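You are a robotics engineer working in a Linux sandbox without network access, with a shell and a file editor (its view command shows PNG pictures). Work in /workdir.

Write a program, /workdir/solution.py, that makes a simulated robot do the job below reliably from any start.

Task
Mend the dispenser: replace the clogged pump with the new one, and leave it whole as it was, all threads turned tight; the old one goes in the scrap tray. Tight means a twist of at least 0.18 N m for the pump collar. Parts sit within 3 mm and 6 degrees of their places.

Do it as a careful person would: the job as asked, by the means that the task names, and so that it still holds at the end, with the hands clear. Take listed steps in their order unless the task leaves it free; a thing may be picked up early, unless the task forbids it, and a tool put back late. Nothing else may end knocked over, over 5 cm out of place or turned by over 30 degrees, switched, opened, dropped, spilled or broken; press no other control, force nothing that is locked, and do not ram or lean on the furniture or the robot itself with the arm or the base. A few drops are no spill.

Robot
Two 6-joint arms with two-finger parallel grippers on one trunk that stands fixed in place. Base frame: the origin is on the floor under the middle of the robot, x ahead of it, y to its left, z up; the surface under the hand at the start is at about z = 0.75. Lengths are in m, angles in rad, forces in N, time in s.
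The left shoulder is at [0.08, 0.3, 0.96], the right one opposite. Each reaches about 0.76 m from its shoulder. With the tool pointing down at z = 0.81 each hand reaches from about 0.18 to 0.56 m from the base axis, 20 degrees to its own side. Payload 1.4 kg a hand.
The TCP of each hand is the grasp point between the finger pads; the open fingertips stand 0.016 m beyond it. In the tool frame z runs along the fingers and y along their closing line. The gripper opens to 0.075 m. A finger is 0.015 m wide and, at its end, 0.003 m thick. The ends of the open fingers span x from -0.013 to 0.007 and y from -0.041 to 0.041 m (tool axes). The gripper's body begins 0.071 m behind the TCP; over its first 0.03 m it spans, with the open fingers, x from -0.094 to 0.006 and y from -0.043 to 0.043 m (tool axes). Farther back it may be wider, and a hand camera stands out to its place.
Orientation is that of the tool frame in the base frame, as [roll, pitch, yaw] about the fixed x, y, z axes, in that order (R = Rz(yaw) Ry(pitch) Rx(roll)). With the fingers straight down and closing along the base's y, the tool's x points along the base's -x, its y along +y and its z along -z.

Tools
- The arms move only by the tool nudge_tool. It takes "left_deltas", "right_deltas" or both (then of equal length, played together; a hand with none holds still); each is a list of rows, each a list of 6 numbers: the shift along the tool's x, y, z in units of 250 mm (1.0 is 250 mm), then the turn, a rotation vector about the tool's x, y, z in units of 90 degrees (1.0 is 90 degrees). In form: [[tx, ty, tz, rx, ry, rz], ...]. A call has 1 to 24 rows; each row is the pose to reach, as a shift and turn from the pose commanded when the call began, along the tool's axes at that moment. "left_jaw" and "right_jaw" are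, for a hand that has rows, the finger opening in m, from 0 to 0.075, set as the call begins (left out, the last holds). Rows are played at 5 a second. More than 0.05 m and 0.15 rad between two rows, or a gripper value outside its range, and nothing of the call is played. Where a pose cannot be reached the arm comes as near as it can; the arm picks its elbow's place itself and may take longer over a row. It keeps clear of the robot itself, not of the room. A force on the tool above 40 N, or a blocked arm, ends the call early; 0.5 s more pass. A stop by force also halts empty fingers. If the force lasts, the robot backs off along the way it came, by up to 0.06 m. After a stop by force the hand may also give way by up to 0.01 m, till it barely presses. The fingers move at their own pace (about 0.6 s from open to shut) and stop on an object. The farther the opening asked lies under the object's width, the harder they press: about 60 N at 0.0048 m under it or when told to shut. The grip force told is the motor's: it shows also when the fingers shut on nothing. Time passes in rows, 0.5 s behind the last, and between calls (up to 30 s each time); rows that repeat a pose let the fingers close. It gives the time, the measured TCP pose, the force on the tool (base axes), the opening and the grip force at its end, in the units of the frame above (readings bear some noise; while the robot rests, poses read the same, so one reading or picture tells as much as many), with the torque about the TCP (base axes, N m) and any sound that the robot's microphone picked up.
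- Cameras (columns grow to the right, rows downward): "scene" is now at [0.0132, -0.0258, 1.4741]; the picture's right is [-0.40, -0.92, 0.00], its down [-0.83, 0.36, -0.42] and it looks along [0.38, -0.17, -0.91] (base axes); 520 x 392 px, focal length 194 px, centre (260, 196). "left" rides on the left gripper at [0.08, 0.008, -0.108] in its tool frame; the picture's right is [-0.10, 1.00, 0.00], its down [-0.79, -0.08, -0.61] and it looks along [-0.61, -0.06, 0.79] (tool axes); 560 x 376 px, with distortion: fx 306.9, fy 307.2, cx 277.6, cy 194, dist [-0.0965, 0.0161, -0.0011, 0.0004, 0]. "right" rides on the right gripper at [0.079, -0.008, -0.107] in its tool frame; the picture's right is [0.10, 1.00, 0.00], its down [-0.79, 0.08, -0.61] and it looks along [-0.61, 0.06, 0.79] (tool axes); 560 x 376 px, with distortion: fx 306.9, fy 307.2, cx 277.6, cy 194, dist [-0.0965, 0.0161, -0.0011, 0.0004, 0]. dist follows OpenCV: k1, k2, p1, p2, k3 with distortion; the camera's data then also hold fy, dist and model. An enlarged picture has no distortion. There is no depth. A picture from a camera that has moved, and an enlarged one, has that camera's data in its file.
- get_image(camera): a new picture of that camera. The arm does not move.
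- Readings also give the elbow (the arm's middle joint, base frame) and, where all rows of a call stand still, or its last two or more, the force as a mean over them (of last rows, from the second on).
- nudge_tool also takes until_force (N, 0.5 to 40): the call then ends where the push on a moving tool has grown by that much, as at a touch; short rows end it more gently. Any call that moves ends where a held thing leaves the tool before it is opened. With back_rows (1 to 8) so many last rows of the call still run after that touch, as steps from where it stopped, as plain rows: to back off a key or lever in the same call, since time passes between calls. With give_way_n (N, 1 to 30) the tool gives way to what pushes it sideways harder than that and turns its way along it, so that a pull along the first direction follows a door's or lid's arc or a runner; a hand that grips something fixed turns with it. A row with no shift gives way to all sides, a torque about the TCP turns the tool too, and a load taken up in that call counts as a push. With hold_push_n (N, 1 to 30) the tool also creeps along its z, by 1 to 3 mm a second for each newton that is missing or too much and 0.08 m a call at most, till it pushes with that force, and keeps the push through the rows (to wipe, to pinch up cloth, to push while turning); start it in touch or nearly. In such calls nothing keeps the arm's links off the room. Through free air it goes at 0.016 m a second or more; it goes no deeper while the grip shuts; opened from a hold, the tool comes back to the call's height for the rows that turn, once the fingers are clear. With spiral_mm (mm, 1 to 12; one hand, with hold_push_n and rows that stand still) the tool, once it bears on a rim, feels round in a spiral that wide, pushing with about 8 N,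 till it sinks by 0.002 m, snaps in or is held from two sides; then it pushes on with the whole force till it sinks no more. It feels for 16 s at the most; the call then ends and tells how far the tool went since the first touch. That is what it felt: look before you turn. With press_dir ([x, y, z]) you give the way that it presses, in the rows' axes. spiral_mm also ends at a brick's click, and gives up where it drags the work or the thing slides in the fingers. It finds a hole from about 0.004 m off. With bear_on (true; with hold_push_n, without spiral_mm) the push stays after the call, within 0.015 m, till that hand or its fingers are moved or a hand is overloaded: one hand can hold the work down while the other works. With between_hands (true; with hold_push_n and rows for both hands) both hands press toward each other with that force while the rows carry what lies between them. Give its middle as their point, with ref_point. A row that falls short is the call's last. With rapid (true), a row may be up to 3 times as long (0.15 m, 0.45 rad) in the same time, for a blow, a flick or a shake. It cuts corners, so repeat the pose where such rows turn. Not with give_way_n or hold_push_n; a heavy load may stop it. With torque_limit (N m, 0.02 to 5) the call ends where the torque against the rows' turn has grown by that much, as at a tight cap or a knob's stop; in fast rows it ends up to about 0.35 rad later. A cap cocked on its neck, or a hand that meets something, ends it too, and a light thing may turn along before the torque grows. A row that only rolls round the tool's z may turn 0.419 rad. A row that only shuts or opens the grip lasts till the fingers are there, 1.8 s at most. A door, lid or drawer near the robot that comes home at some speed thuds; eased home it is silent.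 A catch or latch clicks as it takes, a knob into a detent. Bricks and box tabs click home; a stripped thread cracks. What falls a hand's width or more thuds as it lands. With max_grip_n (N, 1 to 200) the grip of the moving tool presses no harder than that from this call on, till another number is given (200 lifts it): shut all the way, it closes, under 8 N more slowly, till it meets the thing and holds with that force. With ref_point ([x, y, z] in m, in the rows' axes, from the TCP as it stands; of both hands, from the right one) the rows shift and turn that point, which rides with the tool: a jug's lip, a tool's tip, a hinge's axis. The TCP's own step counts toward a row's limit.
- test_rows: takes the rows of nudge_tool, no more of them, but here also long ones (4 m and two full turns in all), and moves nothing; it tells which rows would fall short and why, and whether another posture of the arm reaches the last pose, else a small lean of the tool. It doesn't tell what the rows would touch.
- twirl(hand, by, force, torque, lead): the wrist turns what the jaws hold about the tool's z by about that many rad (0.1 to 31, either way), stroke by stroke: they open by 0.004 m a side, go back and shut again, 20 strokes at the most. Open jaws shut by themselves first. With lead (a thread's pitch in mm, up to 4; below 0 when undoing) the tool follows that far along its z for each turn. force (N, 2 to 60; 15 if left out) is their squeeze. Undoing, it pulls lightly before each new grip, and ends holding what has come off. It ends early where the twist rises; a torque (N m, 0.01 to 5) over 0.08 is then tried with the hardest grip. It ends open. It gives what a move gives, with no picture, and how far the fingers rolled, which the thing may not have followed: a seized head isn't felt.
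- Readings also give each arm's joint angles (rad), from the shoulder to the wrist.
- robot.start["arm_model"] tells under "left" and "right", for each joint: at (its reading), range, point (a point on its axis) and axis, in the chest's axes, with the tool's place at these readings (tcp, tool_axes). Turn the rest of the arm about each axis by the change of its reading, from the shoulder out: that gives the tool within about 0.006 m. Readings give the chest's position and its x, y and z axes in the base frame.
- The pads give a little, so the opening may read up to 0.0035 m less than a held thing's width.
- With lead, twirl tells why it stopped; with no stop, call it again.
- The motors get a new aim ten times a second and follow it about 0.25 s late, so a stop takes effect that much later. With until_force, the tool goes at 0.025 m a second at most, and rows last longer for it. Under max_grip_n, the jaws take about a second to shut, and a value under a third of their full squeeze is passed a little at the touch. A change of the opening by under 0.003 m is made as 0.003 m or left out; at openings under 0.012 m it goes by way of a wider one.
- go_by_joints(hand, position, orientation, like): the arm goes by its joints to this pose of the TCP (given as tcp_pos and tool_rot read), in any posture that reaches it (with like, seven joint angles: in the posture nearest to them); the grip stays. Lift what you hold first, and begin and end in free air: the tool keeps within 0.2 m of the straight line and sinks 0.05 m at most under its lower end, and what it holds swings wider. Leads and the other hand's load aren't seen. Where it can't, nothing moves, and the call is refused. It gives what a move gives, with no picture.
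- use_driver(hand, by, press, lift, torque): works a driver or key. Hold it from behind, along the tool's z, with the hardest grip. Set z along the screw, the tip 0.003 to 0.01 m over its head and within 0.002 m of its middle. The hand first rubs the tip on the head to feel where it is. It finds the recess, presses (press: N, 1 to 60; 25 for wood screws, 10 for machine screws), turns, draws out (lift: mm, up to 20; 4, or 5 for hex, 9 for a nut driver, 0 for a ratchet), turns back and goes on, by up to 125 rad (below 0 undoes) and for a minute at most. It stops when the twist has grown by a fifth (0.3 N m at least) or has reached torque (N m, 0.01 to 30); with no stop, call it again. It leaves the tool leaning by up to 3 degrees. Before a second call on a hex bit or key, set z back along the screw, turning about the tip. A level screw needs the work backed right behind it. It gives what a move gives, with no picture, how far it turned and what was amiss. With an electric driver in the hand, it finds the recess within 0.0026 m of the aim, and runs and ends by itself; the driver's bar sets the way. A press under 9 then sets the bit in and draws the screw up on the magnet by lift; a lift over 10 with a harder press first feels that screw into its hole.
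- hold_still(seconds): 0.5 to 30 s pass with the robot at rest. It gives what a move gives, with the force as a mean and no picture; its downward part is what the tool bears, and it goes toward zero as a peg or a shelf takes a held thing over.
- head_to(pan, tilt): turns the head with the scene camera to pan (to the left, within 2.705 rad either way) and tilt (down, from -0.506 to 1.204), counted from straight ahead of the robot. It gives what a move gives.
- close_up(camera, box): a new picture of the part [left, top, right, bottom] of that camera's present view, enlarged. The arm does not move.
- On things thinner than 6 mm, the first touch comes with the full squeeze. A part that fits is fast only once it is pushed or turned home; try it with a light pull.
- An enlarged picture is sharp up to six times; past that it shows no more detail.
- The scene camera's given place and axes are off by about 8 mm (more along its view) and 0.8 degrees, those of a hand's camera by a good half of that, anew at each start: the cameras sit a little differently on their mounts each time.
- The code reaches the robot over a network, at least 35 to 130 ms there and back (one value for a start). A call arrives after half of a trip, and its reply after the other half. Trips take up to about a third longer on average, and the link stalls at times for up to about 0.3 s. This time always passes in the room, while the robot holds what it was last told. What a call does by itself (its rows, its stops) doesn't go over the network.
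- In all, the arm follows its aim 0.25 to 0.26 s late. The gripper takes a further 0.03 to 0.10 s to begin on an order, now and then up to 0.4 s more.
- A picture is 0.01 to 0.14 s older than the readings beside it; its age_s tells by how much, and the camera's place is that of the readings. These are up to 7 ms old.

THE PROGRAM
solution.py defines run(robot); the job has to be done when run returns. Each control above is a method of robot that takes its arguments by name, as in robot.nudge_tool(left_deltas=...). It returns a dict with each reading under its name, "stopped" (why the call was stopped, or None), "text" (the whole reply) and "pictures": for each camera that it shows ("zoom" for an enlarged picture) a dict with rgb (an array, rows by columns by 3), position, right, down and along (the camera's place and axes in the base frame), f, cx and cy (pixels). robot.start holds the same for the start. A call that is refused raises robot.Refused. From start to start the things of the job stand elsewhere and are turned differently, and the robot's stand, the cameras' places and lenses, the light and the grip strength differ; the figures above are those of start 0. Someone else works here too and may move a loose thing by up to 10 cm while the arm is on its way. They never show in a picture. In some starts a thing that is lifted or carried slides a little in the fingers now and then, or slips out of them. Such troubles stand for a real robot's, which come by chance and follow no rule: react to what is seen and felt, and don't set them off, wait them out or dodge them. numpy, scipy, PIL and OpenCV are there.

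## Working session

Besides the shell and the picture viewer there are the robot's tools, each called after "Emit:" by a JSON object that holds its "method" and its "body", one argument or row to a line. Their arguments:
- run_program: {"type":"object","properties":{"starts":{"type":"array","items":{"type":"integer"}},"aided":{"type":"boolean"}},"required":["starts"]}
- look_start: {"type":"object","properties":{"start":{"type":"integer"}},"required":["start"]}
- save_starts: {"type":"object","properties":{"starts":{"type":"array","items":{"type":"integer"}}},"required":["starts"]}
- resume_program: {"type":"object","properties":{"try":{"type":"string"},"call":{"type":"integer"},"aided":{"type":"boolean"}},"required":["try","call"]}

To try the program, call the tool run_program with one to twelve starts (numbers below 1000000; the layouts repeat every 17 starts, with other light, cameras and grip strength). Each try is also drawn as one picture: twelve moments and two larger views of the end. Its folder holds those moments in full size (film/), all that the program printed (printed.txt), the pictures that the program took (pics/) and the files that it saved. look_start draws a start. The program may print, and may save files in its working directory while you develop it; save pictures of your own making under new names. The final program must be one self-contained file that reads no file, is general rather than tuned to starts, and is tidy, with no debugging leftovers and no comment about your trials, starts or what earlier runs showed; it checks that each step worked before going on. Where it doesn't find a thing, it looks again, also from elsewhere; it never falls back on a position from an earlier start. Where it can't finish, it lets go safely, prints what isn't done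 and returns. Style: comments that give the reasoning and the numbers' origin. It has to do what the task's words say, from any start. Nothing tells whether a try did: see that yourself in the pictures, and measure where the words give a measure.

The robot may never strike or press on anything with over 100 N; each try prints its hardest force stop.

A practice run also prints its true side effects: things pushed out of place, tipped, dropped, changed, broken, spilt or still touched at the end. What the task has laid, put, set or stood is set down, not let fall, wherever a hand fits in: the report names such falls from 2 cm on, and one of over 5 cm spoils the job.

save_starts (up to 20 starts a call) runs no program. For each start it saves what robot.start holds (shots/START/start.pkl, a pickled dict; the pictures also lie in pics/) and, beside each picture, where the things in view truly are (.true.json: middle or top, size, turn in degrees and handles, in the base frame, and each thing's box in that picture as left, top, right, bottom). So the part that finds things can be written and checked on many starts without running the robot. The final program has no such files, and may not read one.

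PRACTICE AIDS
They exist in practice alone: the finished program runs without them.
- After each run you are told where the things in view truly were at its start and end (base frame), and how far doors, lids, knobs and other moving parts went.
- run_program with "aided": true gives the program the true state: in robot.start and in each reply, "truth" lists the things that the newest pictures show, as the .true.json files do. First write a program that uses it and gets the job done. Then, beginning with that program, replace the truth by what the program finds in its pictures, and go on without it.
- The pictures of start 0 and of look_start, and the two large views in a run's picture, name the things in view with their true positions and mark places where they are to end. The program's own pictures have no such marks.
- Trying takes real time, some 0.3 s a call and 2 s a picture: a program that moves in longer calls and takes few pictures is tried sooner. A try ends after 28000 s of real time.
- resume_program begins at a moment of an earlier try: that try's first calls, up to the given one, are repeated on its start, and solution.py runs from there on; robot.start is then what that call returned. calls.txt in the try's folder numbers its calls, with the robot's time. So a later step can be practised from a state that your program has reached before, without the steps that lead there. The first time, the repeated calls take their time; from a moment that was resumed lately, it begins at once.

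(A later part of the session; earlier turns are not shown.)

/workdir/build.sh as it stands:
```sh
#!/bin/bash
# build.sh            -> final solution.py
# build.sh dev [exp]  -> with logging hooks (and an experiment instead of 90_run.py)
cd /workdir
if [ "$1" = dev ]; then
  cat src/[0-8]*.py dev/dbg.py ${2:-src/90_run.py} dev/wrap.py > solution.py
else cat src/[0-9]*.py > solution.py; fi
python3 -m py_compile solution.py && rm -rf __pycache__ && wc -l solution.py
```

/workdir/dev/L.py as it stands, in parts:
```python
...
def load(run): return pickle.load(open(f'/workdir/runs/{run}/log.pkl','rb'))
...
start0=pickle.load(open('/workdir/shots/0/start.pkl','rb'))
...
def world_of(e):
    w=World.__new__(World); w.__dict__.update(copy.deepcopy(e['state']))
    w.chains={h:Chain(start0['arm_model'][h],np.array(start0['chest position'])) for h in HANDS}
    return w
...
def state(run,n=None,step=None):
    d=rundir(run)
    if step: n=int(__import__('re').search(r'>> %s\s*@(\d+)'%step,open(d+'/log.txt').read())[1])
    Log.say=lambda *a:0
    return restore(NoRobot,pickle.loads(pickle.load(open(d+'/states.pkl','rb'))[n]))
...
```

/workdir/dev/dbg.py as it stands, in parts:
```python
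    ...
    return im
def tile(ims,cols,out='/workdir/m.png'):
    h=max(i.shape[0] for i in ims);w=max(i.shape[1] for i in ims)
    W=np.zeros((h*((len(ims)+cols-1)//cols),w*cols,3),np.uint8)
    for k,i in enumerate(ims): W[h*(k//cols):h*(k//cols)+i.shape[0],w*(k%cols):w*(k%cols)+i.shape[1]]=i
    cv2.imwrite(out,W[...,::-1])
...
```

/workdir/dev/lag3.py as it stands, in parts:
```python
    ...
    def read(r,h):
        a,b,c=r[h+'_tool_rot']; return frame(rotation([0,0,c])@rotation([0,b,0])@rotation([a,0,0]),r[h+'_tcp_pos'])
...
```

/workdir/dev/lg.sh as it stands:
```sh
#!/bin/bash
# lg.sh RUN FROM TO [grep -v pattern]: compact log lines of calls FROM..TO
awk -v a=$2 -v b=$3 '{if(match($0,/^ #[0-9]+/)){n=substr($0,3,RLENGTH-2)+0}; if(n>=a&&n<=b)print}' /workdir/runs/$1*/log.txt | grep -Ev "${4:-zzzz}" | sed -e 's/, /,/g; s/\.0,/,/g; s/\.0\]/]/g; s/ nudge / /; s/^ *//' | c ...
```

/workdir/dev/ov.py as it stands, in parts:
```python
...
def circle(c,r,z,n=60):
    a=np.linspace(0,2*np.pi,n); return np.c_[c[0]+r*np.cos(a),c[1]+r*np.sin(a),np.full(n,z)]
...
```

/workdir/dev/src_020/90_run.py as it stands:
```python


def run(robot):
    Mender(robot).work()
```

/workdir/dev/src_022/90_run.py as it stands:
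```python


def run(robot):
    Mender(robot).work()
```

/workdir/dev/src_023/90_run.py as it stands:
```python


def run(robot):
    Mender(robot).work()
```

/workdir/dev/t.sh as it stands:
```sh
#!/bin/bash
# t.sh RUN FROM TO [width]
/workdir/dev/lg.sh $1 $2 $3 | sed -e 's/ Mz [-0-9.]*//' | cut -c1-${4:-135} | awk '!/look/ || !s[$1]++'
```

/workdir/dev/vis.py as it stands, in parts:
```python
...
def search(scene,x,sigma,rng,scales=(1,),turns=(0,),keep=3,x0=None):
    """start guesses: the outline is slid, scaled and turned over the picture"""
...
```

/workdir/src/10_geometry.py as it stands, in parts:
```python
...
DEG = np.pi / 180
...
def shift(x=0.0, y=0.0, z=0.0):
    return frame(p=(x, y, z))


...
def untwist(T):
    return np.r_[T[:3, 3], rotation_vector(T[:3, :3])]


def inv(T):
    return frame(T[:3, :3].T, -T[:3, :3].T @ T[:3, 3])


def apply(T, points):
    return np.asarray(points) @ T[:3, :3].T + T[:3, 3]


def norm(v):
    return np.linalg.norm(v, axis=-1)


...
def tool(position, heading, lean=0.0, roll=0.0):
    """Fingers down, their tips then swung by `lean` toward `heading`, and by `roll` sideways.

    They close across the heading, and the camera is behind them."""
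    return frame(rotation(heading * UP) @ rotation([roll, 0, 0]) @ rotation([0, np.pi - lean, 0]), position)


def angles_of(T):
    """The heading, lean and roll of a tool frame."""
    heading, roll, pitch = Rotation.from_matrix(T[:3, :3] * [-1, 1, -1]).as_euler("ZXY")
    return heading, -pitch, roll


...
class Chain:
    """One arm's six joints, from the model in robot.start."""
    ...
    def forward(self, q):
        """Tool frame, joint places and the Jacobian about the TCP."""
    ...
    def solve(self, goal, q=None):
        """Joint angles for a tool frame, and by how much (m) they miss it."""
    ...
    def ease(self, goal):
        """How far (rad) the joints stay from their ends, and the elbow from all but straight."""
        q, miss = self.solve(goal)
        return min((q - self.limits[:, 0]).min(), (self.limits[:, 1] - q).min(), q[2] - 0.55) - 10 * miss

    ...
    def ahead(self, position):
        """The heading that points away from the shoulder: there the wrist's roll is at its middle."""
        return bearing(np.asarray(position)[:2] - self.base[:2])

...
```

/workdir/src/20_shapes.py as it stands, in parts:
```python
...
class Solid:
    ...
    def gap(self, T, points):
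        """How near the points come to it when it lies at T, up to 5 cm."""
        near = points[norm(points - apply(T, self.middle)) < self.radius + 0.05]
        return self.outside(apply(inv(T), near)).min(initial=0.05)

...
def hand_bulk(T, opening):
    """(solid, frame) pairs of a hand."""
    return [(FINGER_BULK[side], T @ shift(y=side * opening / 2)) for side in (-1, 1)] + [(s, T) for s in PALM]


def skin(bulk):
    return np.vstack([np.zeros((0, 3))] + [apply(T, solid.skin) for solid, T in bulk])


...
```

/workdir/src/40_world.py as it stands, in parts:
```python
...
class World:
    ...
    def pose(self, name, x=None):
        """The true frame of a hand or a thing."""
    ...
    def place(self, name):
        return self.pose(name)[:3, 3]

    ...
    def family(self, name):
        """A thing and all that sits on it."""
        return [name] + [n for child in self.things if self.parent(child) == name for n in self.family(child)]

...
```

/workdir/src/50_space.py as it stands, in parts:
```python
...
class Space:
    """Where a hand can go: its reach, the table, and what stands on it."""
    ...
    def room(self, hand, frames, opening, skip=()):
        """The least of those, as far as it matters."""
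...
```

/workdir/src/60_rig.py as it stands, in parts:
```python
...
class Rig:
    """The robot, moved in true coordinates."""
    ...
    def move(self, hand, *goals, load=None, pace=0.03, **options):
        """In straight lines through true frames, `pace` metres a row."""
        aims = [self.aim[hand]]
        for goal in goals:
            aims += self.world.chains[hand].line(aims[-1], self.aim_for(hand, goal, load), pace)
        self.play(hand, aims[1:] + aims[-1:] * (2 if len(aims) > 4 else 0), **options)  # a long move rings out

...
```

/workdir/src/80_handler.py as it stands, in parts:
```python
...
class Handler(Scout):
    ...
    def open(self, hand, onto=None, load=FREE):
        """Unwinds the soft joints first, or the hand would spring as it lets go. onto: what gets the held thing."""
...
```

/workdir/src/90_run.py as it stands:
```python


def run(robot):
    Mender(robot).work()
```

```bash
cd /workdir; grep -E '^!!' runs/030_start66/log.txt runs/030_start67/log.txt | cut -c1-260 | awk '!s[$0]++'; grep -h -B3 -A1 "out of reach" runs/030_start66/log.txt | grep -v '^!!' | sed -e 's/, /,/g' | cut -c1-420 | head -24;  grep -h -B3 "out of reach" runs/030_start67/log.txt | grep -v '^!!' | sed -e 's/, /,/g' | cut -c1-420 | head -14
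```

```text
runs/030_start66/log.txt:!! TROUBLE the left hand was stopped: out of reach [('put_on', 2028), ('back_off', 1508), ('move', 1122), ('play', 1102)]
runs/030_start66/log.txt:!! TROUBLE the left hand is not clear of the head [('rest', 1369)]
runs/030_start67/log.txt:!! TROUBLE the right hand was stopped: out of reach [('rest', 1374), ('travel', 1143), ('move', 1122), ('play', 1102)]
 #590 t801 nudge l 3x[-19.1,0.3,25.0,-1.5,14.4,-1.3]  p [375.3,129.7,907.3] F [-4.0,1.5,11.7] Mz -0.01 w 20.9 g 27 
 #591 t802 nudge l 6x[18.5,1.4,-20.1,0.5,2.2,-0.1]  p [373.2,129.3,909.1] F [-1.7,1.0,3.4] Mz -0.04 w 20.9 g 26 
 #592 t804 nudge l 1x[0.0,0.0,0.0,0.0,0.0,0.0] {'left_jaw': 0.04} p [374.7,129.0,905.0] F [-1.3,0.0,1.3] Mz -0.01 w 40.0 g 0 
 #593 t805 nudge l 7x[3.8,-1.4,-42.6,0.5,0.9,0.2]  p [379.6,128.1,921.9] F [-3.4,1.4,-0.9] Mz 0.0 w 40.0 g 0 left hand out of reach,approached as far as the arm can: row 3 (row 3: joint 4 at its end (1 is at the shoulder); short by 0.004 m and 0.0 rad)
>> withdraw  @593 t805
 #594 t805 nudge l 1x[0.0,-0.0,0.0,0.0,-0.0,0.0]  p [379.7,128.2,921.9] F [-1.8,-0.3,0.2] Mz 0.03 w 40.0 g 0 
 #595 t806 nudge l 1x[0.0,0.0,0.0,0.0,0.0,0.0] {'left_jaw': 0.04} p [379.7,128.2,921.9] F [-1.9,0.6,-0.5] Mz 0.04 w 40.0 g 0 
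 #596 t807 nudge l 7x[0.7,-1.3,-40.3,0.5,0.2,0.2]  p [380.2,128.7,923.4] F [2.6,-2.2,1.1] Mz -0.03 w 40.0 g 0 left hand out of reach,approached as far as the arm can: row 1 (row 1: joint 4 at its end (1 is at the shoulder); short by 0.007 m and 0.0 rad)
 #597 t809 nudge r 8x[-44.8,7.4,5.3,-0.4,-7.8,4.5]  p [355.6,117.8,828.6] F [0.4,0.3,0.5] Mz 0.03 w 57.2 g 32 
--
 #603 t821 nudge l 1x[0.1,0.4,0.3,-0.0,0.0,-0.1]  p [379.5,129.4,922.9] F [0.6,-0.3,1.5] Mz 0.03 w 40.0 g 0 
 #604 t822 nudge l 1x[0.0,0.0,0.0,0.0,0.0,0.0] {'left_jaw': 0.04} p [379.4,129.4,922.8] F [1.0,-1.0,0.1] Mz 0.02 w 40.0 g 0 
 #605 t823 nudge l 6x[1.2,-1.2,-39.9,0.4,0.4,0.1]  p [379.5,129.8,923.1] F [-0.1,-1.5,-0.1] Mz 0.01 w 40.0 g 0 left hand out of reach,approached as far as the arm can: row 1 (row 1: joint 4 at its end (1 is at the shoulder); short by 0.008 m and 0.0 rad)
 #606 t824 nudge r 1x[-0.1,0.1,-0.0,-0.0,-0.0,0.0]  p [261.2,-420.7,999.5] F [0.2,0.5,-0.9] Mz 0.02 w 75.1 g 0 
--
 #607 t824 nudge l 1x[0.1,-0.2,0.1,0.0,-0.0,0.0]  p [379.6,129.4,923.3] F [-1.9,1.2,-1.0] Mz 0.03 w 40.0 g 0 
 #608 t825 nudge l 1x[0.0,0.0,0.0,0.0,0.0,0.0] {'left_jaw': 0.04} p [379.8,129.4,923.4] F [-1.0,-0.2,-0.9] Mz 0.03 w 40.0 g 0 
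 #609 t826 nudge l 7x[0.6,-1.6,-40.8,0.6,0.1,0.2]  p [379.8,129.9,924.3] F [2.1,-1.3,0.5] Mz 0.03 w 40.0 g 0 left hand out of reach,approached as far as the arm can: row 1 (row 1: joint 4 at its end (1 is at the shoulder); short by 0.006 m and 0.0 rad)
 #610 t827 nudge r 1x[0.0,0.0,0.0,0.0,0.0,0.0]  p [261.1,-420.7,999.5] F [-0.6,0.5,-0.9] Mz 0.02 w 75.1 g 0 
--
 #611 t828 nudge l 1x[0.1,-0.1,0.1,0.0,0.1,0.0]  p [379.3,129.9,923.7] F [1.5,-1.4,0.7] Mz 0.04 w 40.0 g 0 
 #612 t828 nudge l 1x[0.0,0.0,0.0,0.0,0.0,0.0] {'left_jaw': 0.04} p [379.3,129.9,923.7] F [1.8,-1.0,0.1] Mz -0.02 w 40.0 g 0 
 #613 t829 nudge l 6x[1.0,-1.4,-39.7,0.5,0.3,0.2]  p [378.3,129.8,925.0] F [-4.8,1.9,-0.8] Mz 0.01 w 40.0 g 0 left hand out of reach,approached as far as the arm can: row 1 (row 1: joint 4 at its end (1 is at the shoulder); short by 0.009 m and 0.0 rad)
 #614 t830 nudge r 1x[0.0,0.0,0.0,0.0,0.0,0.0]  p [261.1,-420.7,999.5] F [-0.1,-0.2,0.6] Mz 0.01 w 75.1 g 0 
 #721 t967 nudge r 6x[-1.8,0.1,-38.7,0.0,-0.1,0.2]  p [312.0,143.4,828.9] F [0.6,0.5,0.0] Mz 0.03 w 74.8 g 0 
 #722 look right x1.0 z2 0 bottle 0.87/51 collar 0.81/5 head 0.86/15 cover 0.84/12 new pump 0.80/2
    = bottle est [359.1,161.0,750.0] yaw 16 tilt 0.0
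 #723 t970 nudge r 24x[-131.2,-482.1,-214.4,36.8,45.0,21.8]  p [312.6,144.4,831.8] F [0.2,0.3,-1.5] Mz 0.01 w 74.8 g 0 right hand out of reach,approached as far as the arm can: row 1 (row 1: the arm would meet the robot's body; short by 0.025 m and 0.0 rad)
>> withdraw  @723 t970
 #724 t971 nudge l 1x[-0.4,0.2,0.1,-0.1,-0.0,-0.3]  p [260.4,421.6,999.7] F [0.1,0.6,-0.1] Mz -0.02 w 65.8 g 0 
 #725 t972 nudge r 2x[-58.1,0.1,-11.2,0.0,0.0,-0.1]  p [312.6,144.3,831.8] F [1.2,0.2,-0.6] Mz 0.03 w 74.8 g 0 right hand out of reach,approached as far as the arm can: row 1 (row 1: the arm would meet the robot's body; short by 0.029 m and 0.0 rad)
>> survey  @725 t972
 #726 t973 nudge l 1x[0.0,0.0,-0.0,0.0,-0.0,0.0]  p [260.4,421.6,999.7] F [0.3,-0.1,-0.2] Mz -0.04 w 65.8 g 0 
 #727 t976 nudge r 24x[-127.2,-481.9,-215.7,36.6,45.0,22.4]  p [312.5,144.3,831.9] F [0.3,1.6,-0.3] Mz 0.04 w 74.8 g 0 right hand out of reach,approached as far as the arm can: row 1 (row 1: the arm would meet the robot's body; short by 0.028 m and 0.0 rad)
>> withdraw  @727 t976
 #728 t977 nudge l 1x[0.0,0.0,0.0,0.0,0.0,0.0]  p [260.4,421.6,999.7] F [0.2,0.1,0.7] Mz -0.01 w 65.8 g 0 
 #729 t978 nudge r 2x[-58.1,0.1,-11.2,0.0,0.0,-0.1]  p [312.5,144.3,831.9] F [-0.4,0.4,-0.8] Mz 0.01 w 74.8 g 0 right hand out of reach,approached as far as the arm can: row 1 (row 1: the arm would meet the robot's body; short by 0.03 m and 0.0 rad)
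>> survey  @729 t978
```

```bash
cd /workdir/dev; cat > /tmp/a.py <<'E'
from L import *
for run,n,h in (('030_start67',723,'right'),('030_start66',593,'left')):
    m=state(run,n); w=m.world; T=w.pose(h); c=w.chains[h]
    print(run,T[:3,3],np.array(angles_of(T))/DEG,'ahead',c.ahead(T[:3,3])/DEG,'q',w.q[h],'ease',c.ease(T),'room',m.space.room(h,[T],.075,w.family('bottle')))
    print(c.forward(w.q[h])[1], w.readings[h+'_elbow']); print(c.limits.T)
E
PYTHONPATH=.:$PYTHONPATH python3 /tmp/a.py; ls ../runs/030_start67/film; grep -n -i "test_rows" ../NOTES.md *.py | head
```

```text
030_start67 [0.31 0.14 0.83] [17.55 77.78 -0.37] ahead 60.386434714943675 q [ 1.34  0.76  2.01 -0.86  2.56  0.3 ] ease 0.5655531309164807 room 0.01228970694854395
[[ 0.06 -0.3   0.92]
 [ 0.06 -0.28  0.96]
 [ 0.11 -0.1   1.15]
 [ 0.14  0.04  0.95]
 [ 0.16  0.12  0.96]
 [ 0.19  0.12  0.91]] [0.1058, -0.1041, 1.152]
[[-2.58 -1.54  0.03 -1.54  0.03 -2.06]
 [ 3.02  2.06  3.05  1.54  3.11  2.06]]
030_start66 [0.38 0.13 0.92] [ -1.13 -13.93  -0.35] ahead -28.265744940938507 q [0.42 0.77 1.06 1.52 1.47 0.41] ease 0.006884290304900242 room -0.00877388516341197
[[0.06 0.3  0.92]
 [0.08 0.29 0.96]
 [0.25 0.22 1.15]
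 [0.48 0.11 1.14]
 [0.5  0.1  1.06]
 [0.45 0.12 1.04]] [0.2461, 0.2163, 1.1492]
[[-2.58 -1.54  0.03 -1.54  0.03 -2.06]
 [ 3.02  2.06  3.05  1.54  3.11  2.06]]
00_0s.png
01_45s.png
02_79s.png
03_106s.png
04_162s.png
05_229s.png
06_322s.png
07_448s.png
08_617s.png
09_721s.png
10_845s.png
11_989s.png
e1.py:23:    r=robot.test_rows(left_deltas=[[-1,0,0,0,0,0]]); print(r)
e11.py:7:        r=robot.test_rows(**{h+'_deltas':rows}); out.append((h,Ts[-1],r['text'])); return r
```

```bash
cd /workdir; grep -E '^(>>|!!|    =)' runs/030_start66/log.txt | cut -c1-100 | grep -A8 "put_on head" | head -9; dev/t.sh 030_start66 545 590 120 | cut -c1-118 | head -48; sed -n 1,25p dev/e11.py
```

```text
>> put_on head @550 t757
>> fetch head @550 t757
>> find_nozzle  @550 t757
    = head est [366.9, 283.9, 750.4] yaw -56 tilt 0.0
    = bottle est [370.6, 129.4, 750.0] yaw -56 tilt 0.0
>> way_on head @565 t774
>> withdraw  @593 t805
!! TROUBLE the left hand was stopped: out of reach [('put_on', 2028), ('back_off', 1508), ('move', 1
>> survey  @602 t821
#545 t755 l 1x[0,0,0,0,0,0] {'left_jaw': 0.048} p [372,130.4,875] F [0,-0.3,0.8] w 47.5 g 0 
#546 t757 l 7x[-0.4,-0.9,-40.4,0.1,0.2,-0.1]  p [371.3,130.5,911] F [-0.4,0.7,-0.1] w 47.5 g 0 
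>> check_seat collar @546 t757
#547 look left x1.4 z2 1 bottle 0.78/26 collar 0.83/36 new pump 0.82/17
#548 look left x1.4 z2 0 bottle 0.75/26 collar 0.86/38 new pump 0.76/15
#549 look right x1.7 z2 1 bottle 0.69/14 collar 0.90/15 new pump 0.44/2
#550 look right x1.7 z2 1 bottle 0.73/15 collar 0.90/15 new pump 0.44/3
SEATED collar [  0.02  -0.45   0.42   0.12   0.17 -73.09]
= collar est [370.6,129.4,857] yaw -56 tilt 0.0
>> put_on head @550 t757
>> fetch head @550 t757
>> find_nozzle  @550 t757
#551 t763 l 21x[-146,49.8,85,8.5,-10,75.3] {'left_jaw': 0.04} p [356.1,283.9,830.2] F [0.9,0.3,-0.5] w 39.6 g 0 
#552 look left x2.0 z2 1 head 0.86/57
#553 look left x2.9 z2 0 head 0.87/80
= head est [366.9,283.9,750.4] yaw -56 tilt 0.0
= bottle est [370.6,129.4,750] yaw -56 tilt 0.0
#554 t765 l 2x[0.1,0,16.8,-2.2,-0.2,-9.5] {'left_jaw': 0.04} p [358.9,281.5,815.1] F [1,0,0.4] w 39.6 g 0 
#555 look left x2.9 z2 1 head 0.92/93
#556 t766 l 2x[1,1.5,16,-0.4,0.1,-0.5]  p [361.7,283.6,799.5] F [3,-0.6,-0.7] w 39.6 g 0 
#557 look left x2.9 z2 0 head 0.88/89
#558 t768 l 2x[0.8,-0.5,9.8,-0,-0.1,-0.1]  p [362.8,284.9,790.1] F [0.1,-0.6,-0.1] w 39.6 g 0 
#559 t769 l 3x[0.5,-1.5,10.1,0.2,-0.2,0]  p [364.7,283.7,779.1] F [-1.3,-0.1,0.6] w 39.6 g 0 
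#560 t770 l 2x[-0.1,-0.1,9,0,-0,-0.1]  p [366.2,283.6,770.4] F [-0.6,0.6,0.2] w 39.6 g 0 
#561 look left x2.9 z2 2 head 0.92/103
#562 t771 l 1x[-0.6,-1.1,0.4,-0,-0.1,0.1]  p [366.1,283.9,770.6] F [-0.1,0.6,0.3] w 39.6 g 0 
#563 t772 l 1x[0,0,0,0,0,0] {'max_grip_n': 25,'left_jaw': 0.0} p [366.6,284,770.2] F [-0.5,0.4,0.2] w 21.2 g 21 
#564 t774 l 6x[-5.2,1,-19.7,0.1,0.2,0.2]  p [365.3,284.3,786.3] F [-0.2,0,-0.6] w 21.2 g 21 
#565 look left x2.8 z2 0 head 0.92/74
>> way_on head @565 t774
#566 t779 l 17x[-3.8,-154.9,-151.4,2.5,0.6,9.3]  p [372.3,132,938.7] F [-3.5,1.8,-3] w 21.2 g 22 
#567 look left x2.8 z2 0 head 0.87/74
#568 t780 l 1x[1,-1.9,-0.6,0.1,-0.1,0]  p [370.9,128.6,939.3] F [-0.2,0.4,-0.1] w 21.2 g 22 
#569 t780 l 1x[1,1,3.5,-0.1,-0.2,-0.1]  p [370.6,129.5,934.3] F [1.3,-0.2,0.7] w 21.2 g 21 
#570 look right x2.1 z2 2 head 0.93/9 bottle 0.42/7 collar 0.75/12 new pump 0.87/10
#571 look left x1.3 z2 3 head 0.70/26 bottle 0.59/10 collar 0.87/31 new pump 0.83/7
#572 t784 l 2x[-3.3,-0.1,5,0.1,7.5,2.5]  p [372.6,127,931.7] F [3.6,-1,0.9] w 21.2 g 21 
#573 t785 l 1x[-0.7,1.7,2,0.1,0.8,-0]  p [372.7,129.8,929.2] F [-1.5,0.6,0.8] w 21.2 g 21 
#574 t786 l 1x[-0.8,-1.1,-0.5,0.3,0,0.1]  p [373.4,128.3,929.3] F [-1.3,0.2,0.2] w 21.2 g 21 
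#575 look right x2.1 z2 0 head 1.00/10 bottle 0.57/13 collar 0.97/19 new pump 0.95/12
#576 look left x1.2 z2 2 head 0.74/29 bottle 0.70/15 collar 0.79/24 new pump 1.00/8
#577 t788 l 1x[-0.1,1.1,-0.5,-0.1,-0.3,0.6]  p [373.6,128.6,929.2] F [-0.2,-0.3,-0.5] w 21.2 g 21 
#578 t789 l 1x[0.5,0.2,-0.8,-0.1,-0.2,-0.3]  p [373.7,129,929.3] F [0.1,-1,0.1] w 21.2 g 21 
#579 t790 l 1x[0.6,-0.2,-0.7,-0.1,-0.2,-0.1]  p [373.1,129.2,928.7] F [1.1,-0.5,-0.4] w 21.2 g 21 
#580 t790 l 1x[-0,-0.4,-1.2,0,-0.1,0.1]  p [372.9,128.9,928.6] F [0.7,-0.2,0.5] w 21.2 g 21 
#581 t791 l 2x[0.3,-0,4,0,-0.1,0]  p [372.8,129.1,926.7] F [1.3,0.5,0] w 21.2 g 21 
#582 t792 l 2x[0.1,-0.2,4,0,-0.1,0]  p [373.5,128,924.2] F [0.6,0.4,0.2] w 21.2 g 21 
#583 t793 l 2x[0.9,0.9,3.9,-0.1,0.2,-0]  p [373.3,128.2,919.8] F [1.5,-0.6,1.5] w 21.2 g 22 
def run(robot):
    g=Rig(robot); w=g.world; out=[]
    for h,sg in(('left',1),('right',-1)):
        p=w.place(h); g.move(h,tool([p[0],p[1],.97],0,12*DEG)); g.move(h,tool([.26,.42*sg,1.0],30*DEG*sg,25*DEG))
    def test(h,*Ts):
        rows=[(untwist(inv(g.aim[h])@T)/np.repeat([.25,np.pi/2],3)).tolist() for T in Ts]
        r=robot.test_rows(**{h+'_deltas':rows}); out.append((h,Ts[-1],r['text'])); return r
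    rng=np.random.default_rng(0)
    for k in range(130):
        p=np.array([rng.uniform(.22,.36),rng.uniform(-.15,.15),rng.uniform(.82,.85)]); H=rng.uniform(0,70)*DEG; L=rng.choice([78,78,68,58])*DEG
        T=tool(p,H,L); test('right',shift(.12,0,.08)@T,shift(.12,0,0)@T,T)
    for k in range(90):
        p=np.array([rng.uniform(.18,.30),rng.uniform(.05,.42),rng.choice([.77,.77,.82])]); H=bearing(p-[.06,.3,0])+rng.uniform(-70,70)*DEG; L=rng.choice([0,12])*DEG
        T=tool(p,H,L); test('left',shift(.1,0,.1)@T,shift(.1,0,0)@T,T)
    for z in np.arange(.93,.84,-.01): test('right',tool([.12,-.08,.98],70*DEG,0),tool([.12,-.08,z],70*DEG,0))
    pickle.dump(out,open('probe.pkl','wb'))
```

```bash
cd /workdir; cat > dev/e30.py <<'E'
def run(robot):
    g=Rig(robot); w=g.world; out=[]
    for h,sg in(('left',1),('right',-1)):
        p=w.place(h); g.move(h,tool([p[0],p[1],.97],0,12*DEG)); g.move(h,tool([.26,.42*sg,1.0],30*DEG*sg,25*DEG))
    def test(h,*Ts):
        rows=[(untwist(inv(g.aim[h])@T)/np.repeat([.25,np.pi/2],3)).tolist() for T in Ts]
        r=robot.test_rows(**{h+'_deltas':rows}); out.append((h,Ts[-1],r['text'])); return r
    rng=np.random.default_rng(1); n=0
    while n<420:
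        p=np.array([rng.uniform(.22,.40),rng.uniform(-.1,.28),rng.uniform(.82,1.02)]); H=rng.uniform(-20,70)*DEG; L=rng.choice([78,78,68,58,40,20])*DEG
        T=tool(p,H,L); c=w.chains['right']
        if c.ease(T)<.1: continue
        P=c.forward(c.solve(T)[0])[1]
        if min(norm(P[2,:2]),norm(P[3,:2]),norm(P[4,:2]))>.2: continue
        n+=1; test('right',shift(.12,-.1,.05)@T,shift(.12,0,0)@T,T)
    pickle.dump(out,open('probe.pkl','wb'))
E
./build.sh dev dev/e30.py
```

```text
2223 solution.py
```

Emit:
{"method": "resume_program", "body": {
  "try": "030_start59",
  "call": 1
}}

```text
start 59: the program ran to its end; ended at 2 s after 0 calls; force stops 0; side effects: none; picture: runs/031_start59/film.png
truly, at the start (base frame, m): hand wash dispenser middle [0.341, -0.074, 0.81], turned -81.0 degrees; new pump middle [0.409, 0.167, 0.826], turned -57.0 degrees; pump head middle [0.337, -0.074, 0.904], turned -81.0 degrees; pump collar middle [0.341, -0.074, 0.867], turned -81.0 degrees; dust cover middle [0.341, -0.074, 0.884], turned -81.0 degrees; disp scrap top [0.332, -0.357, 0.754], turned -88.0 degrees; scrap tray middle [0.332, -0.357, 0.759], turned -88.0 degrees; green spares tray middle [0.409, 0.167, 0.793], turned -57.0 degrees; crumpled wet wipe middle [0.594, -0.326, 0.762], its own corners [[0.528, -0.287, 0.778], [0.56, -0.363, 0.753], [0.63, -0.38, 0.77], [0.619, -0.283, 0.753]], 54% lying open; pack of wet wipes middle [0.64, -0.442, 0.759]; plastic basket middle [0.673, -0.393, 0.788], turned -90.0 degrees; leaflet middle [0.643, 0.093, 0.883], turned -84.0 degrees; folded wet wipe middle [0.708, -0.32, 0.755], its own corners [[0.675, -0.282, 0.753], [0.674, -0.282, 0.753], [0.675, -0.283, 0.754], [0.676, -0.282,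 0.754]], 27% lying open
truly, at the end (base frame, m): hand wash dispenser middle [0.341, -0.074, 0.81], turned -81.0 degrees; new pump middle [0.409, 0.167, 0.826], turned -57.0 degrees; pump head middle [0.337, -0.074, 0.904], turned -81.0 degrees; pump collar middle [0.341, -0.074, 0.867], turned -81.0 degrees; dust cover middle [0.341, -0.074, 0.884], turned -81.0 degrees; disp scrap top [0.332, -0.357, 0.754], turned -88.0 degrees; scrap tray middle [0.332, -0.357, 0.759], turned -88.0 degrees; green spares tray middle [0.409, 0.167, 0.793], turned -57.0 degrees; crumpled wet wipe middle [0.594, -0.326, 0.762], its own corners [[0.528, -0.287, 0.778], [0.56, -0.363, 0.753], [0.63, -0.38, 0.77], [0.619, -0.283, 0.753]], 54% lying open; pack of wet wipes middle [0.64, -0.442, 0.759]; plastic basket middle [0.673, -0.393, 0.788], turned -90.0 degrees; folded wet wipe middle [0.708, -0.32, 0.755], its own corners [[0.675, -0.282, 0.753], [0.674, -0.282, 0.753], [0.675, -0.283, 0.754], [0.676, -0.282, 0.754]], 27% lying open; leaflet middle [0.643, 0.093, 0.883], turned -84.0 degrees
Traceback (most recent call last):
  File "solution.py", line 2220, in run
    try: _run(robot)
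         ~~~~^^^^^^^
  File "solution.py", line 2203, in run
    g=Rig(robot); w=g.world; out=[]
  File "solution.py", line 1073, in __init__
    self.robot, self.world = robot, World(robot.start)
                                    ~~~~~^^^^^^^^^^^^^
  File "solution.py", line 674, in __init__
    self.told_mounts = {h: inv(self.read[h]) @ View(start["pictures"][h]).told for h in HANDS}
                                                    ~~~~~~~~~~~~~~~~~^^^
KeyError: 'left'
```

Emit:
{"method": "run_program", "body": {
  "starts": [8],
  "aided": true
}}

```text
start 8: the program ran to its end; ended at 44 s after 424 calls; force stops 0; side effects: none; picture: runs/032_start8/film.png
truly, at the start (base frame, m): hand wash dispenser middle [0.341, -0.074, 0.81], turned -81.0 degrees; new pump middle [0.409, 0.167, 0.826], turned -57.0 degrees; pump head middle [0.337, -0.074, 0.904], turned -81.0 degrees; pump collar middle [0.341, -0.074, 0.867], turned -81.0 degrees; dust cover middle [0.341, -0.074, 0.884], turned -81.0 degrees; disp scrap top [0.332, -0.357, 0.754], turned -88.0 degrees; scrap tray middle [0.332, -0.357, 0.759], turned -88.0 degrees; green spares tray middle [0.409, 0.167, 0.793], turned -57.0 degrees; crumpled wet wipe middle [0.594, -0.326, 0.762], its own corners [[0.528, -0.287, 0.778], [0.56, -0.363, 0.753], [0.63, -0.38, 0.77], [0.619, -0.283, 0.753]], 54% lying open; pack of wet wipes middle [0.64, -0.442, 0.759]; plastic basket middle [0.673, -0.393, 0.788], turned -90.0 degrees; leaflet middle [0.643, 0.093, 0.883], turned -84.0 degrees; folded wet wipe middle [0.708, -0.32, 0.755], its own corners [[0.675, -0.282, 0.753], [0.674, -0.282, 0.753], [0.675, -0.283, 0.754], [0.676, -0.282, 0.754]], 27% lying open
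truly, at the end (base frame, m): hand wash dispenser middle [0.341, -0.074, 0.81], turned -81.0 degrees; new pump middle [0.409, 0.167, 0.826], turned -57.0 degrees; pump head middle [0.337, -0.074, 0.904], turned -81.0 degrees; pump collar middle [0.341, -0.074, 0.867], turned -81.0 degrees; dust cover middle [0.341, -0.074, 0.884], turned -81.0 degrees; disp scrap top [0.332, -0.357, 0.754], turned -88.0 degrees; scrap tray middle [0.332, -0.357, 0.759], turned -88.0 degrees; green spares tray middle [0.409, 0.167, 0.793], turned -57.0 degrees; crumpled wet wipe middle [0.594, -0.326, 0.762], its own corners [[0.528, -0.287, 0.778], [0.56, -0.363, 0.753], [0.63, -0.38, 0.77], [0.619, -0.283, 0.753]], 54% lying open
```

```bash
cd /workdir/dev; cat > /tmp/a.py <<'E'
from L import *
import re
out=pickle.load(open('/workdir/runs/032_start8/probe.pkl','rb')); c=Chain(start0['arm_model']['right'],np.array(start0['chest position']))
print(Counter(re.sub(r'[\d.]+','#',o[2])[:150] for o in out).most_common(6))
R=[]
for h,T,t in out:
    P=c.forward(c.solve(T)[0])[1]; bad=bool(re.search(r'row 3[^;]*body',t)); R.append((bad,P,T))
pickle.dump(R,open('/tmp/R.pkl','wb'))
bad=np.array([r[0] for r in R]); P=np.array([r[1] for r in R]); print(bad.mean())
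im=np.zeros((400,1200,3),np.uint8)
for k,j in enumerate((2,3,4)):
    for b,p in zip(bad,P[:,j]): cv2.circle(im,(int(200+k*400-p[1]*900),int(350-p[0]*1200)),2,(255,60,60) if b else (60,255,60),-1)
    cv2.circle(im,(200+k*400,350),3,(255,255,255),-1)
cv2.imwrite('/workdir/m.png',im[...,::-1])
E
PYTHONPATH=.:$PYTHONPATH python3 /tmp/a.py
```

```text
[('every row is in reach', 325), ("right hand would fall short: row # (row #: the arm would meet the robot's body; short by # m and # rad; no clear posture reaches the last pose from he", 71), ('right hand would fall short: row # (row #: the arm is stretched; short by # m and # rad; another posture of the arm reaches the last pose)', 6), ("right hand would fall short: row #, # (row #: the arm can't take that pose from this posture; short by # m and # rad; another posture of the arm reach", 6), ("right hand would fall short: row # (row #: the arm can't take that pose from this posture; short by # m and # rad; another posture of the arm reaches ", 5), ('right hand would fall short: row #, # (row #: the arm is stretched; short by # m and # rad; another posture of the arm reaches the last pose)', 5)]
0.16904761904761906
```

View /workdir/m.png

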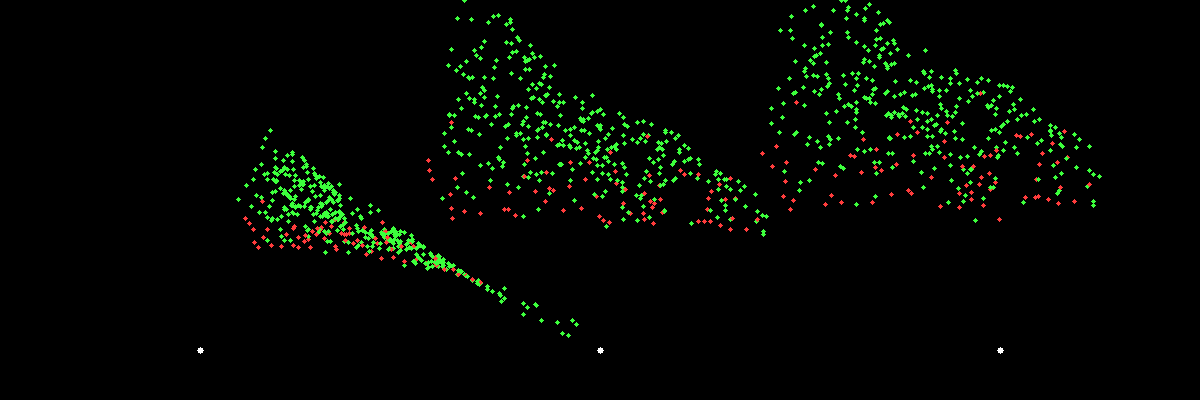

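```bash
cd /workdir/dev; cat > /tmp/a.py <<'E'
from L import *
R=pickle.load(open('/tmp/R.pkl','rb')); own=skin(hand_bulk(np.eye(4),.075)); c=Chain(start0['arm_model']['right'],np.array(start0['chest position']))
rows=[]
for b,P,T in R:
    g=min(s.gap(F,apply(T,own)) for s,F in Space.ROBOT); rows.append((b,g,*P[2],*P[3],*T[:3,3],*np.array(angles_of(T))[:2]/DEG))
A=np.array(rows); np.set_printoptions(precision=3)
print('bad&modelled',((A[:,0]>0)&(A[:,1]<0)).sum(),'good&modelled',((A[:,0]==0)&(A[:,1]<0)).sum())
B=A[(A[:,0]>0)&(A[:,1]>=0)]; print(len(B)); print(B[np.argsort(B[:,3])][:,1:])
G=A[(A[:,0]==0)&(A[:,2]<.125)&(A[:,3]>-.14)]; print(G[np.argsort(G[:,2])][:14,1:])
E
PYTHONPATH=.:$PYTHONPATH python3 /tmp/a.py
```

```text
bad&modelled 67 good&modelled 7
4
[[ 0.002  0.062 -0.296  1.224  0.143 -0.145  1.038  0.302 -0.039  0.9   20.728 68.   ]
 [ 0.001  0.106 -0.203  1.209  0.178 -0.053  1.02   0.312  0.04   0.846 21.111 58.   ]
 [ 0.004  0.102 -0.183  1.202  0.164 -0.012  1.027  0.316  0.019  0.863 -3.511 68.   ]
 [ 0.005  0.097 -0.167  1.196  0.138 -0.018  0.996  0.308  0.044  0.875  1.427 78.   ]]
[[ 0.     0.081 -0.139  1.182  0.111  0.085  1.071  0.253  0.15   0.908  9.205 68.   ]
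 [ 0.009  0.091 -0.094  1.145  0.127  0.14   1.059  0.288  0.215  0.935  6.818 78.   ]
 [ 0.023  0.091 -0.075  1.123  0.126  0.175  1.107  0.265  0.173  0.931 -4.887 68.   ]
 [ 0.05   0.092 -0.101  1.152  0.131  0.148  1.145  0.289  0.165  0.999 -4.019 78.   ]
 [ 0.031  0.094 -0.09   1.141  0.135  0.158  1.121  0.297  0.234  0.998  6.744 78.   ]
 [ 0.05   0.095 -0.121  1.168  0.141  0.122  1.115  0.305  0.181  0.987  2.294 78.   ]
 [ 0.05   0.098 -0.132  1.176  0.153  0.108  1.123  0.296  0.211  0.975 19.262 68.   ]
 [ 0.036  0.098 -0.138  1.18   0.156  0.108  1.184  0.255  0.247  1.014 44.048 58.   ]
 [ 0.045  0.099 -0.119  1.166  0.152  0.12   1.103  0.296  0.215  0.952 16.724 68.   ]
 [ 0.008  0.1   -0.133  1.176  0.148  0.065  1.026  0.256  0.259  0.932 53.86  78.   ]
 [ 0.007  0.1   -0.089  1.138  0.147  0.153  1.083  0.221  0.151  0.853 -5.707 40.   ]
 [ 0.05   0.1   -0.121  1.167  0.156  0.123  1.135  0.321  0.181  1.009  1.287 78.   ]
 [ 0.005  0.103 -0.118  1.164  0.146  0.07   1.002  0.296  0.215  0.902 29.463 78.   ]
 [ 0.05   0.106 -0.14   1.179  0.176  0.103  1.174  0.286  0.229  1.003 36.864 58.   ]]
```

```bash
cd /workdir/dev; cat > /tmp/a.py <<'E'
from L import *
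m=state('030_start67',723); w=m.world; own=skin(hand_bulk(np.eye(4),.075))
for T in (w.pose('right'),w.read['right'],m.aim['right']):
    print(T[:3,3]*1e3,np.array(angles_of(T))/DEG,[round(min(s.gap(F,apply(shift(z=z)@T,own)) for s,F in Space.ROBOT)*1e3,1) for z in (0,.01,.03,.06)])
E
PYTHONPATH=.:$PYTHONPATH python3 /tmp/a.py; cd ..; grep -E '^(>>|!!|    =)' runs/030_start63/log.txt | cut -c1-100 | sed -n 8,16p; grep -A3 "^LOWER" runs/030_start66/log.txt | grep look | tail -3; for s in 58 61 62; do grep -B8 -A12 '^!!' runs/030_start$s/log.txt | grep -E '^(>>|!!|    =)' | cut -c1-200;  grep -A80 '^!!' runs/030_start$s/log.txt | grep -E -A1 '^>> locate' | head -1; done
```

```text
[312.6  144.42 831.8 ] [17.55 77.78 -0.37] [np.float64(12.3), np.float64(12.3), np.float64(12.3), np.float64(12.3)]
[303.2 155.  846.9] [18.39 79.55  0.72] [np.float64(4.9), np.float64(4.9), np.float64(4.9), np.float64(4.9)]
[303.2 155.  846.9] [18.39 79.55  0.72] [np.float64(4.9), np.float64(4.9), np.float64(4.9), np.float64(4.9)]
    = bottle est [420.8, -100.3, 750.0] yaw -52 tilt 0.0
    = spares est [392.2, 186.9, 750.0] yaw 103 tilt 0.0
    = scrap est [383.8, -464.0, 750.0] yaw 81 tilt 0.0
>> take_off cover @19 t36
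>> steady  @19 t36
>> carry_bottle  @19 t36
>> set_down right @35 t66
>> withdraw  @50 t83
!! TROUBLE the bottle does not rest on the table [('take_off', 1777), ('steady', 1728), ('carry_to',
 #589 look right x1.7 z2 0 head 0.38/1 bottle 0.63/13 collar 0.98/16 new pump 0.50/0
 #589 look right x1.7 z2 0 head 0.62/4 bottle 0.64/13 collar 0.98/16 new pump 0.33/0
 #589 look right x1.7 z2 1 head 0.83/6 bottle 0.74/17 collar 1.00/17 new pump 0.00/0
>> withdraw  @546 t750
!! TROUBLE the head is not where it was [('put_on', 1989), ('fetch', 1948), ('find_nozzle', 1766), ('must_see', 1232)]
>> survey  @554 t768
>> locate scene head @563 t771
>> withdraw  @632 t839
!! TROUBLE the cover is not where it was [('put_on', 1989), ('fetch', 1949), ('pick', 1913), ('take', 1428), ('must_see', 1232)]
>> survey  @640 t856
>> locate scene cover @648 t859
>> withdraw  @576 t804
!! TROUBLE the head is not where it was [('put_on', 1989), ('fetch', 1948), ('find_nozzle', 1766), ('must_see', 1232)]
>> survey  @584 t822
>> locate scene head @593 t825
```

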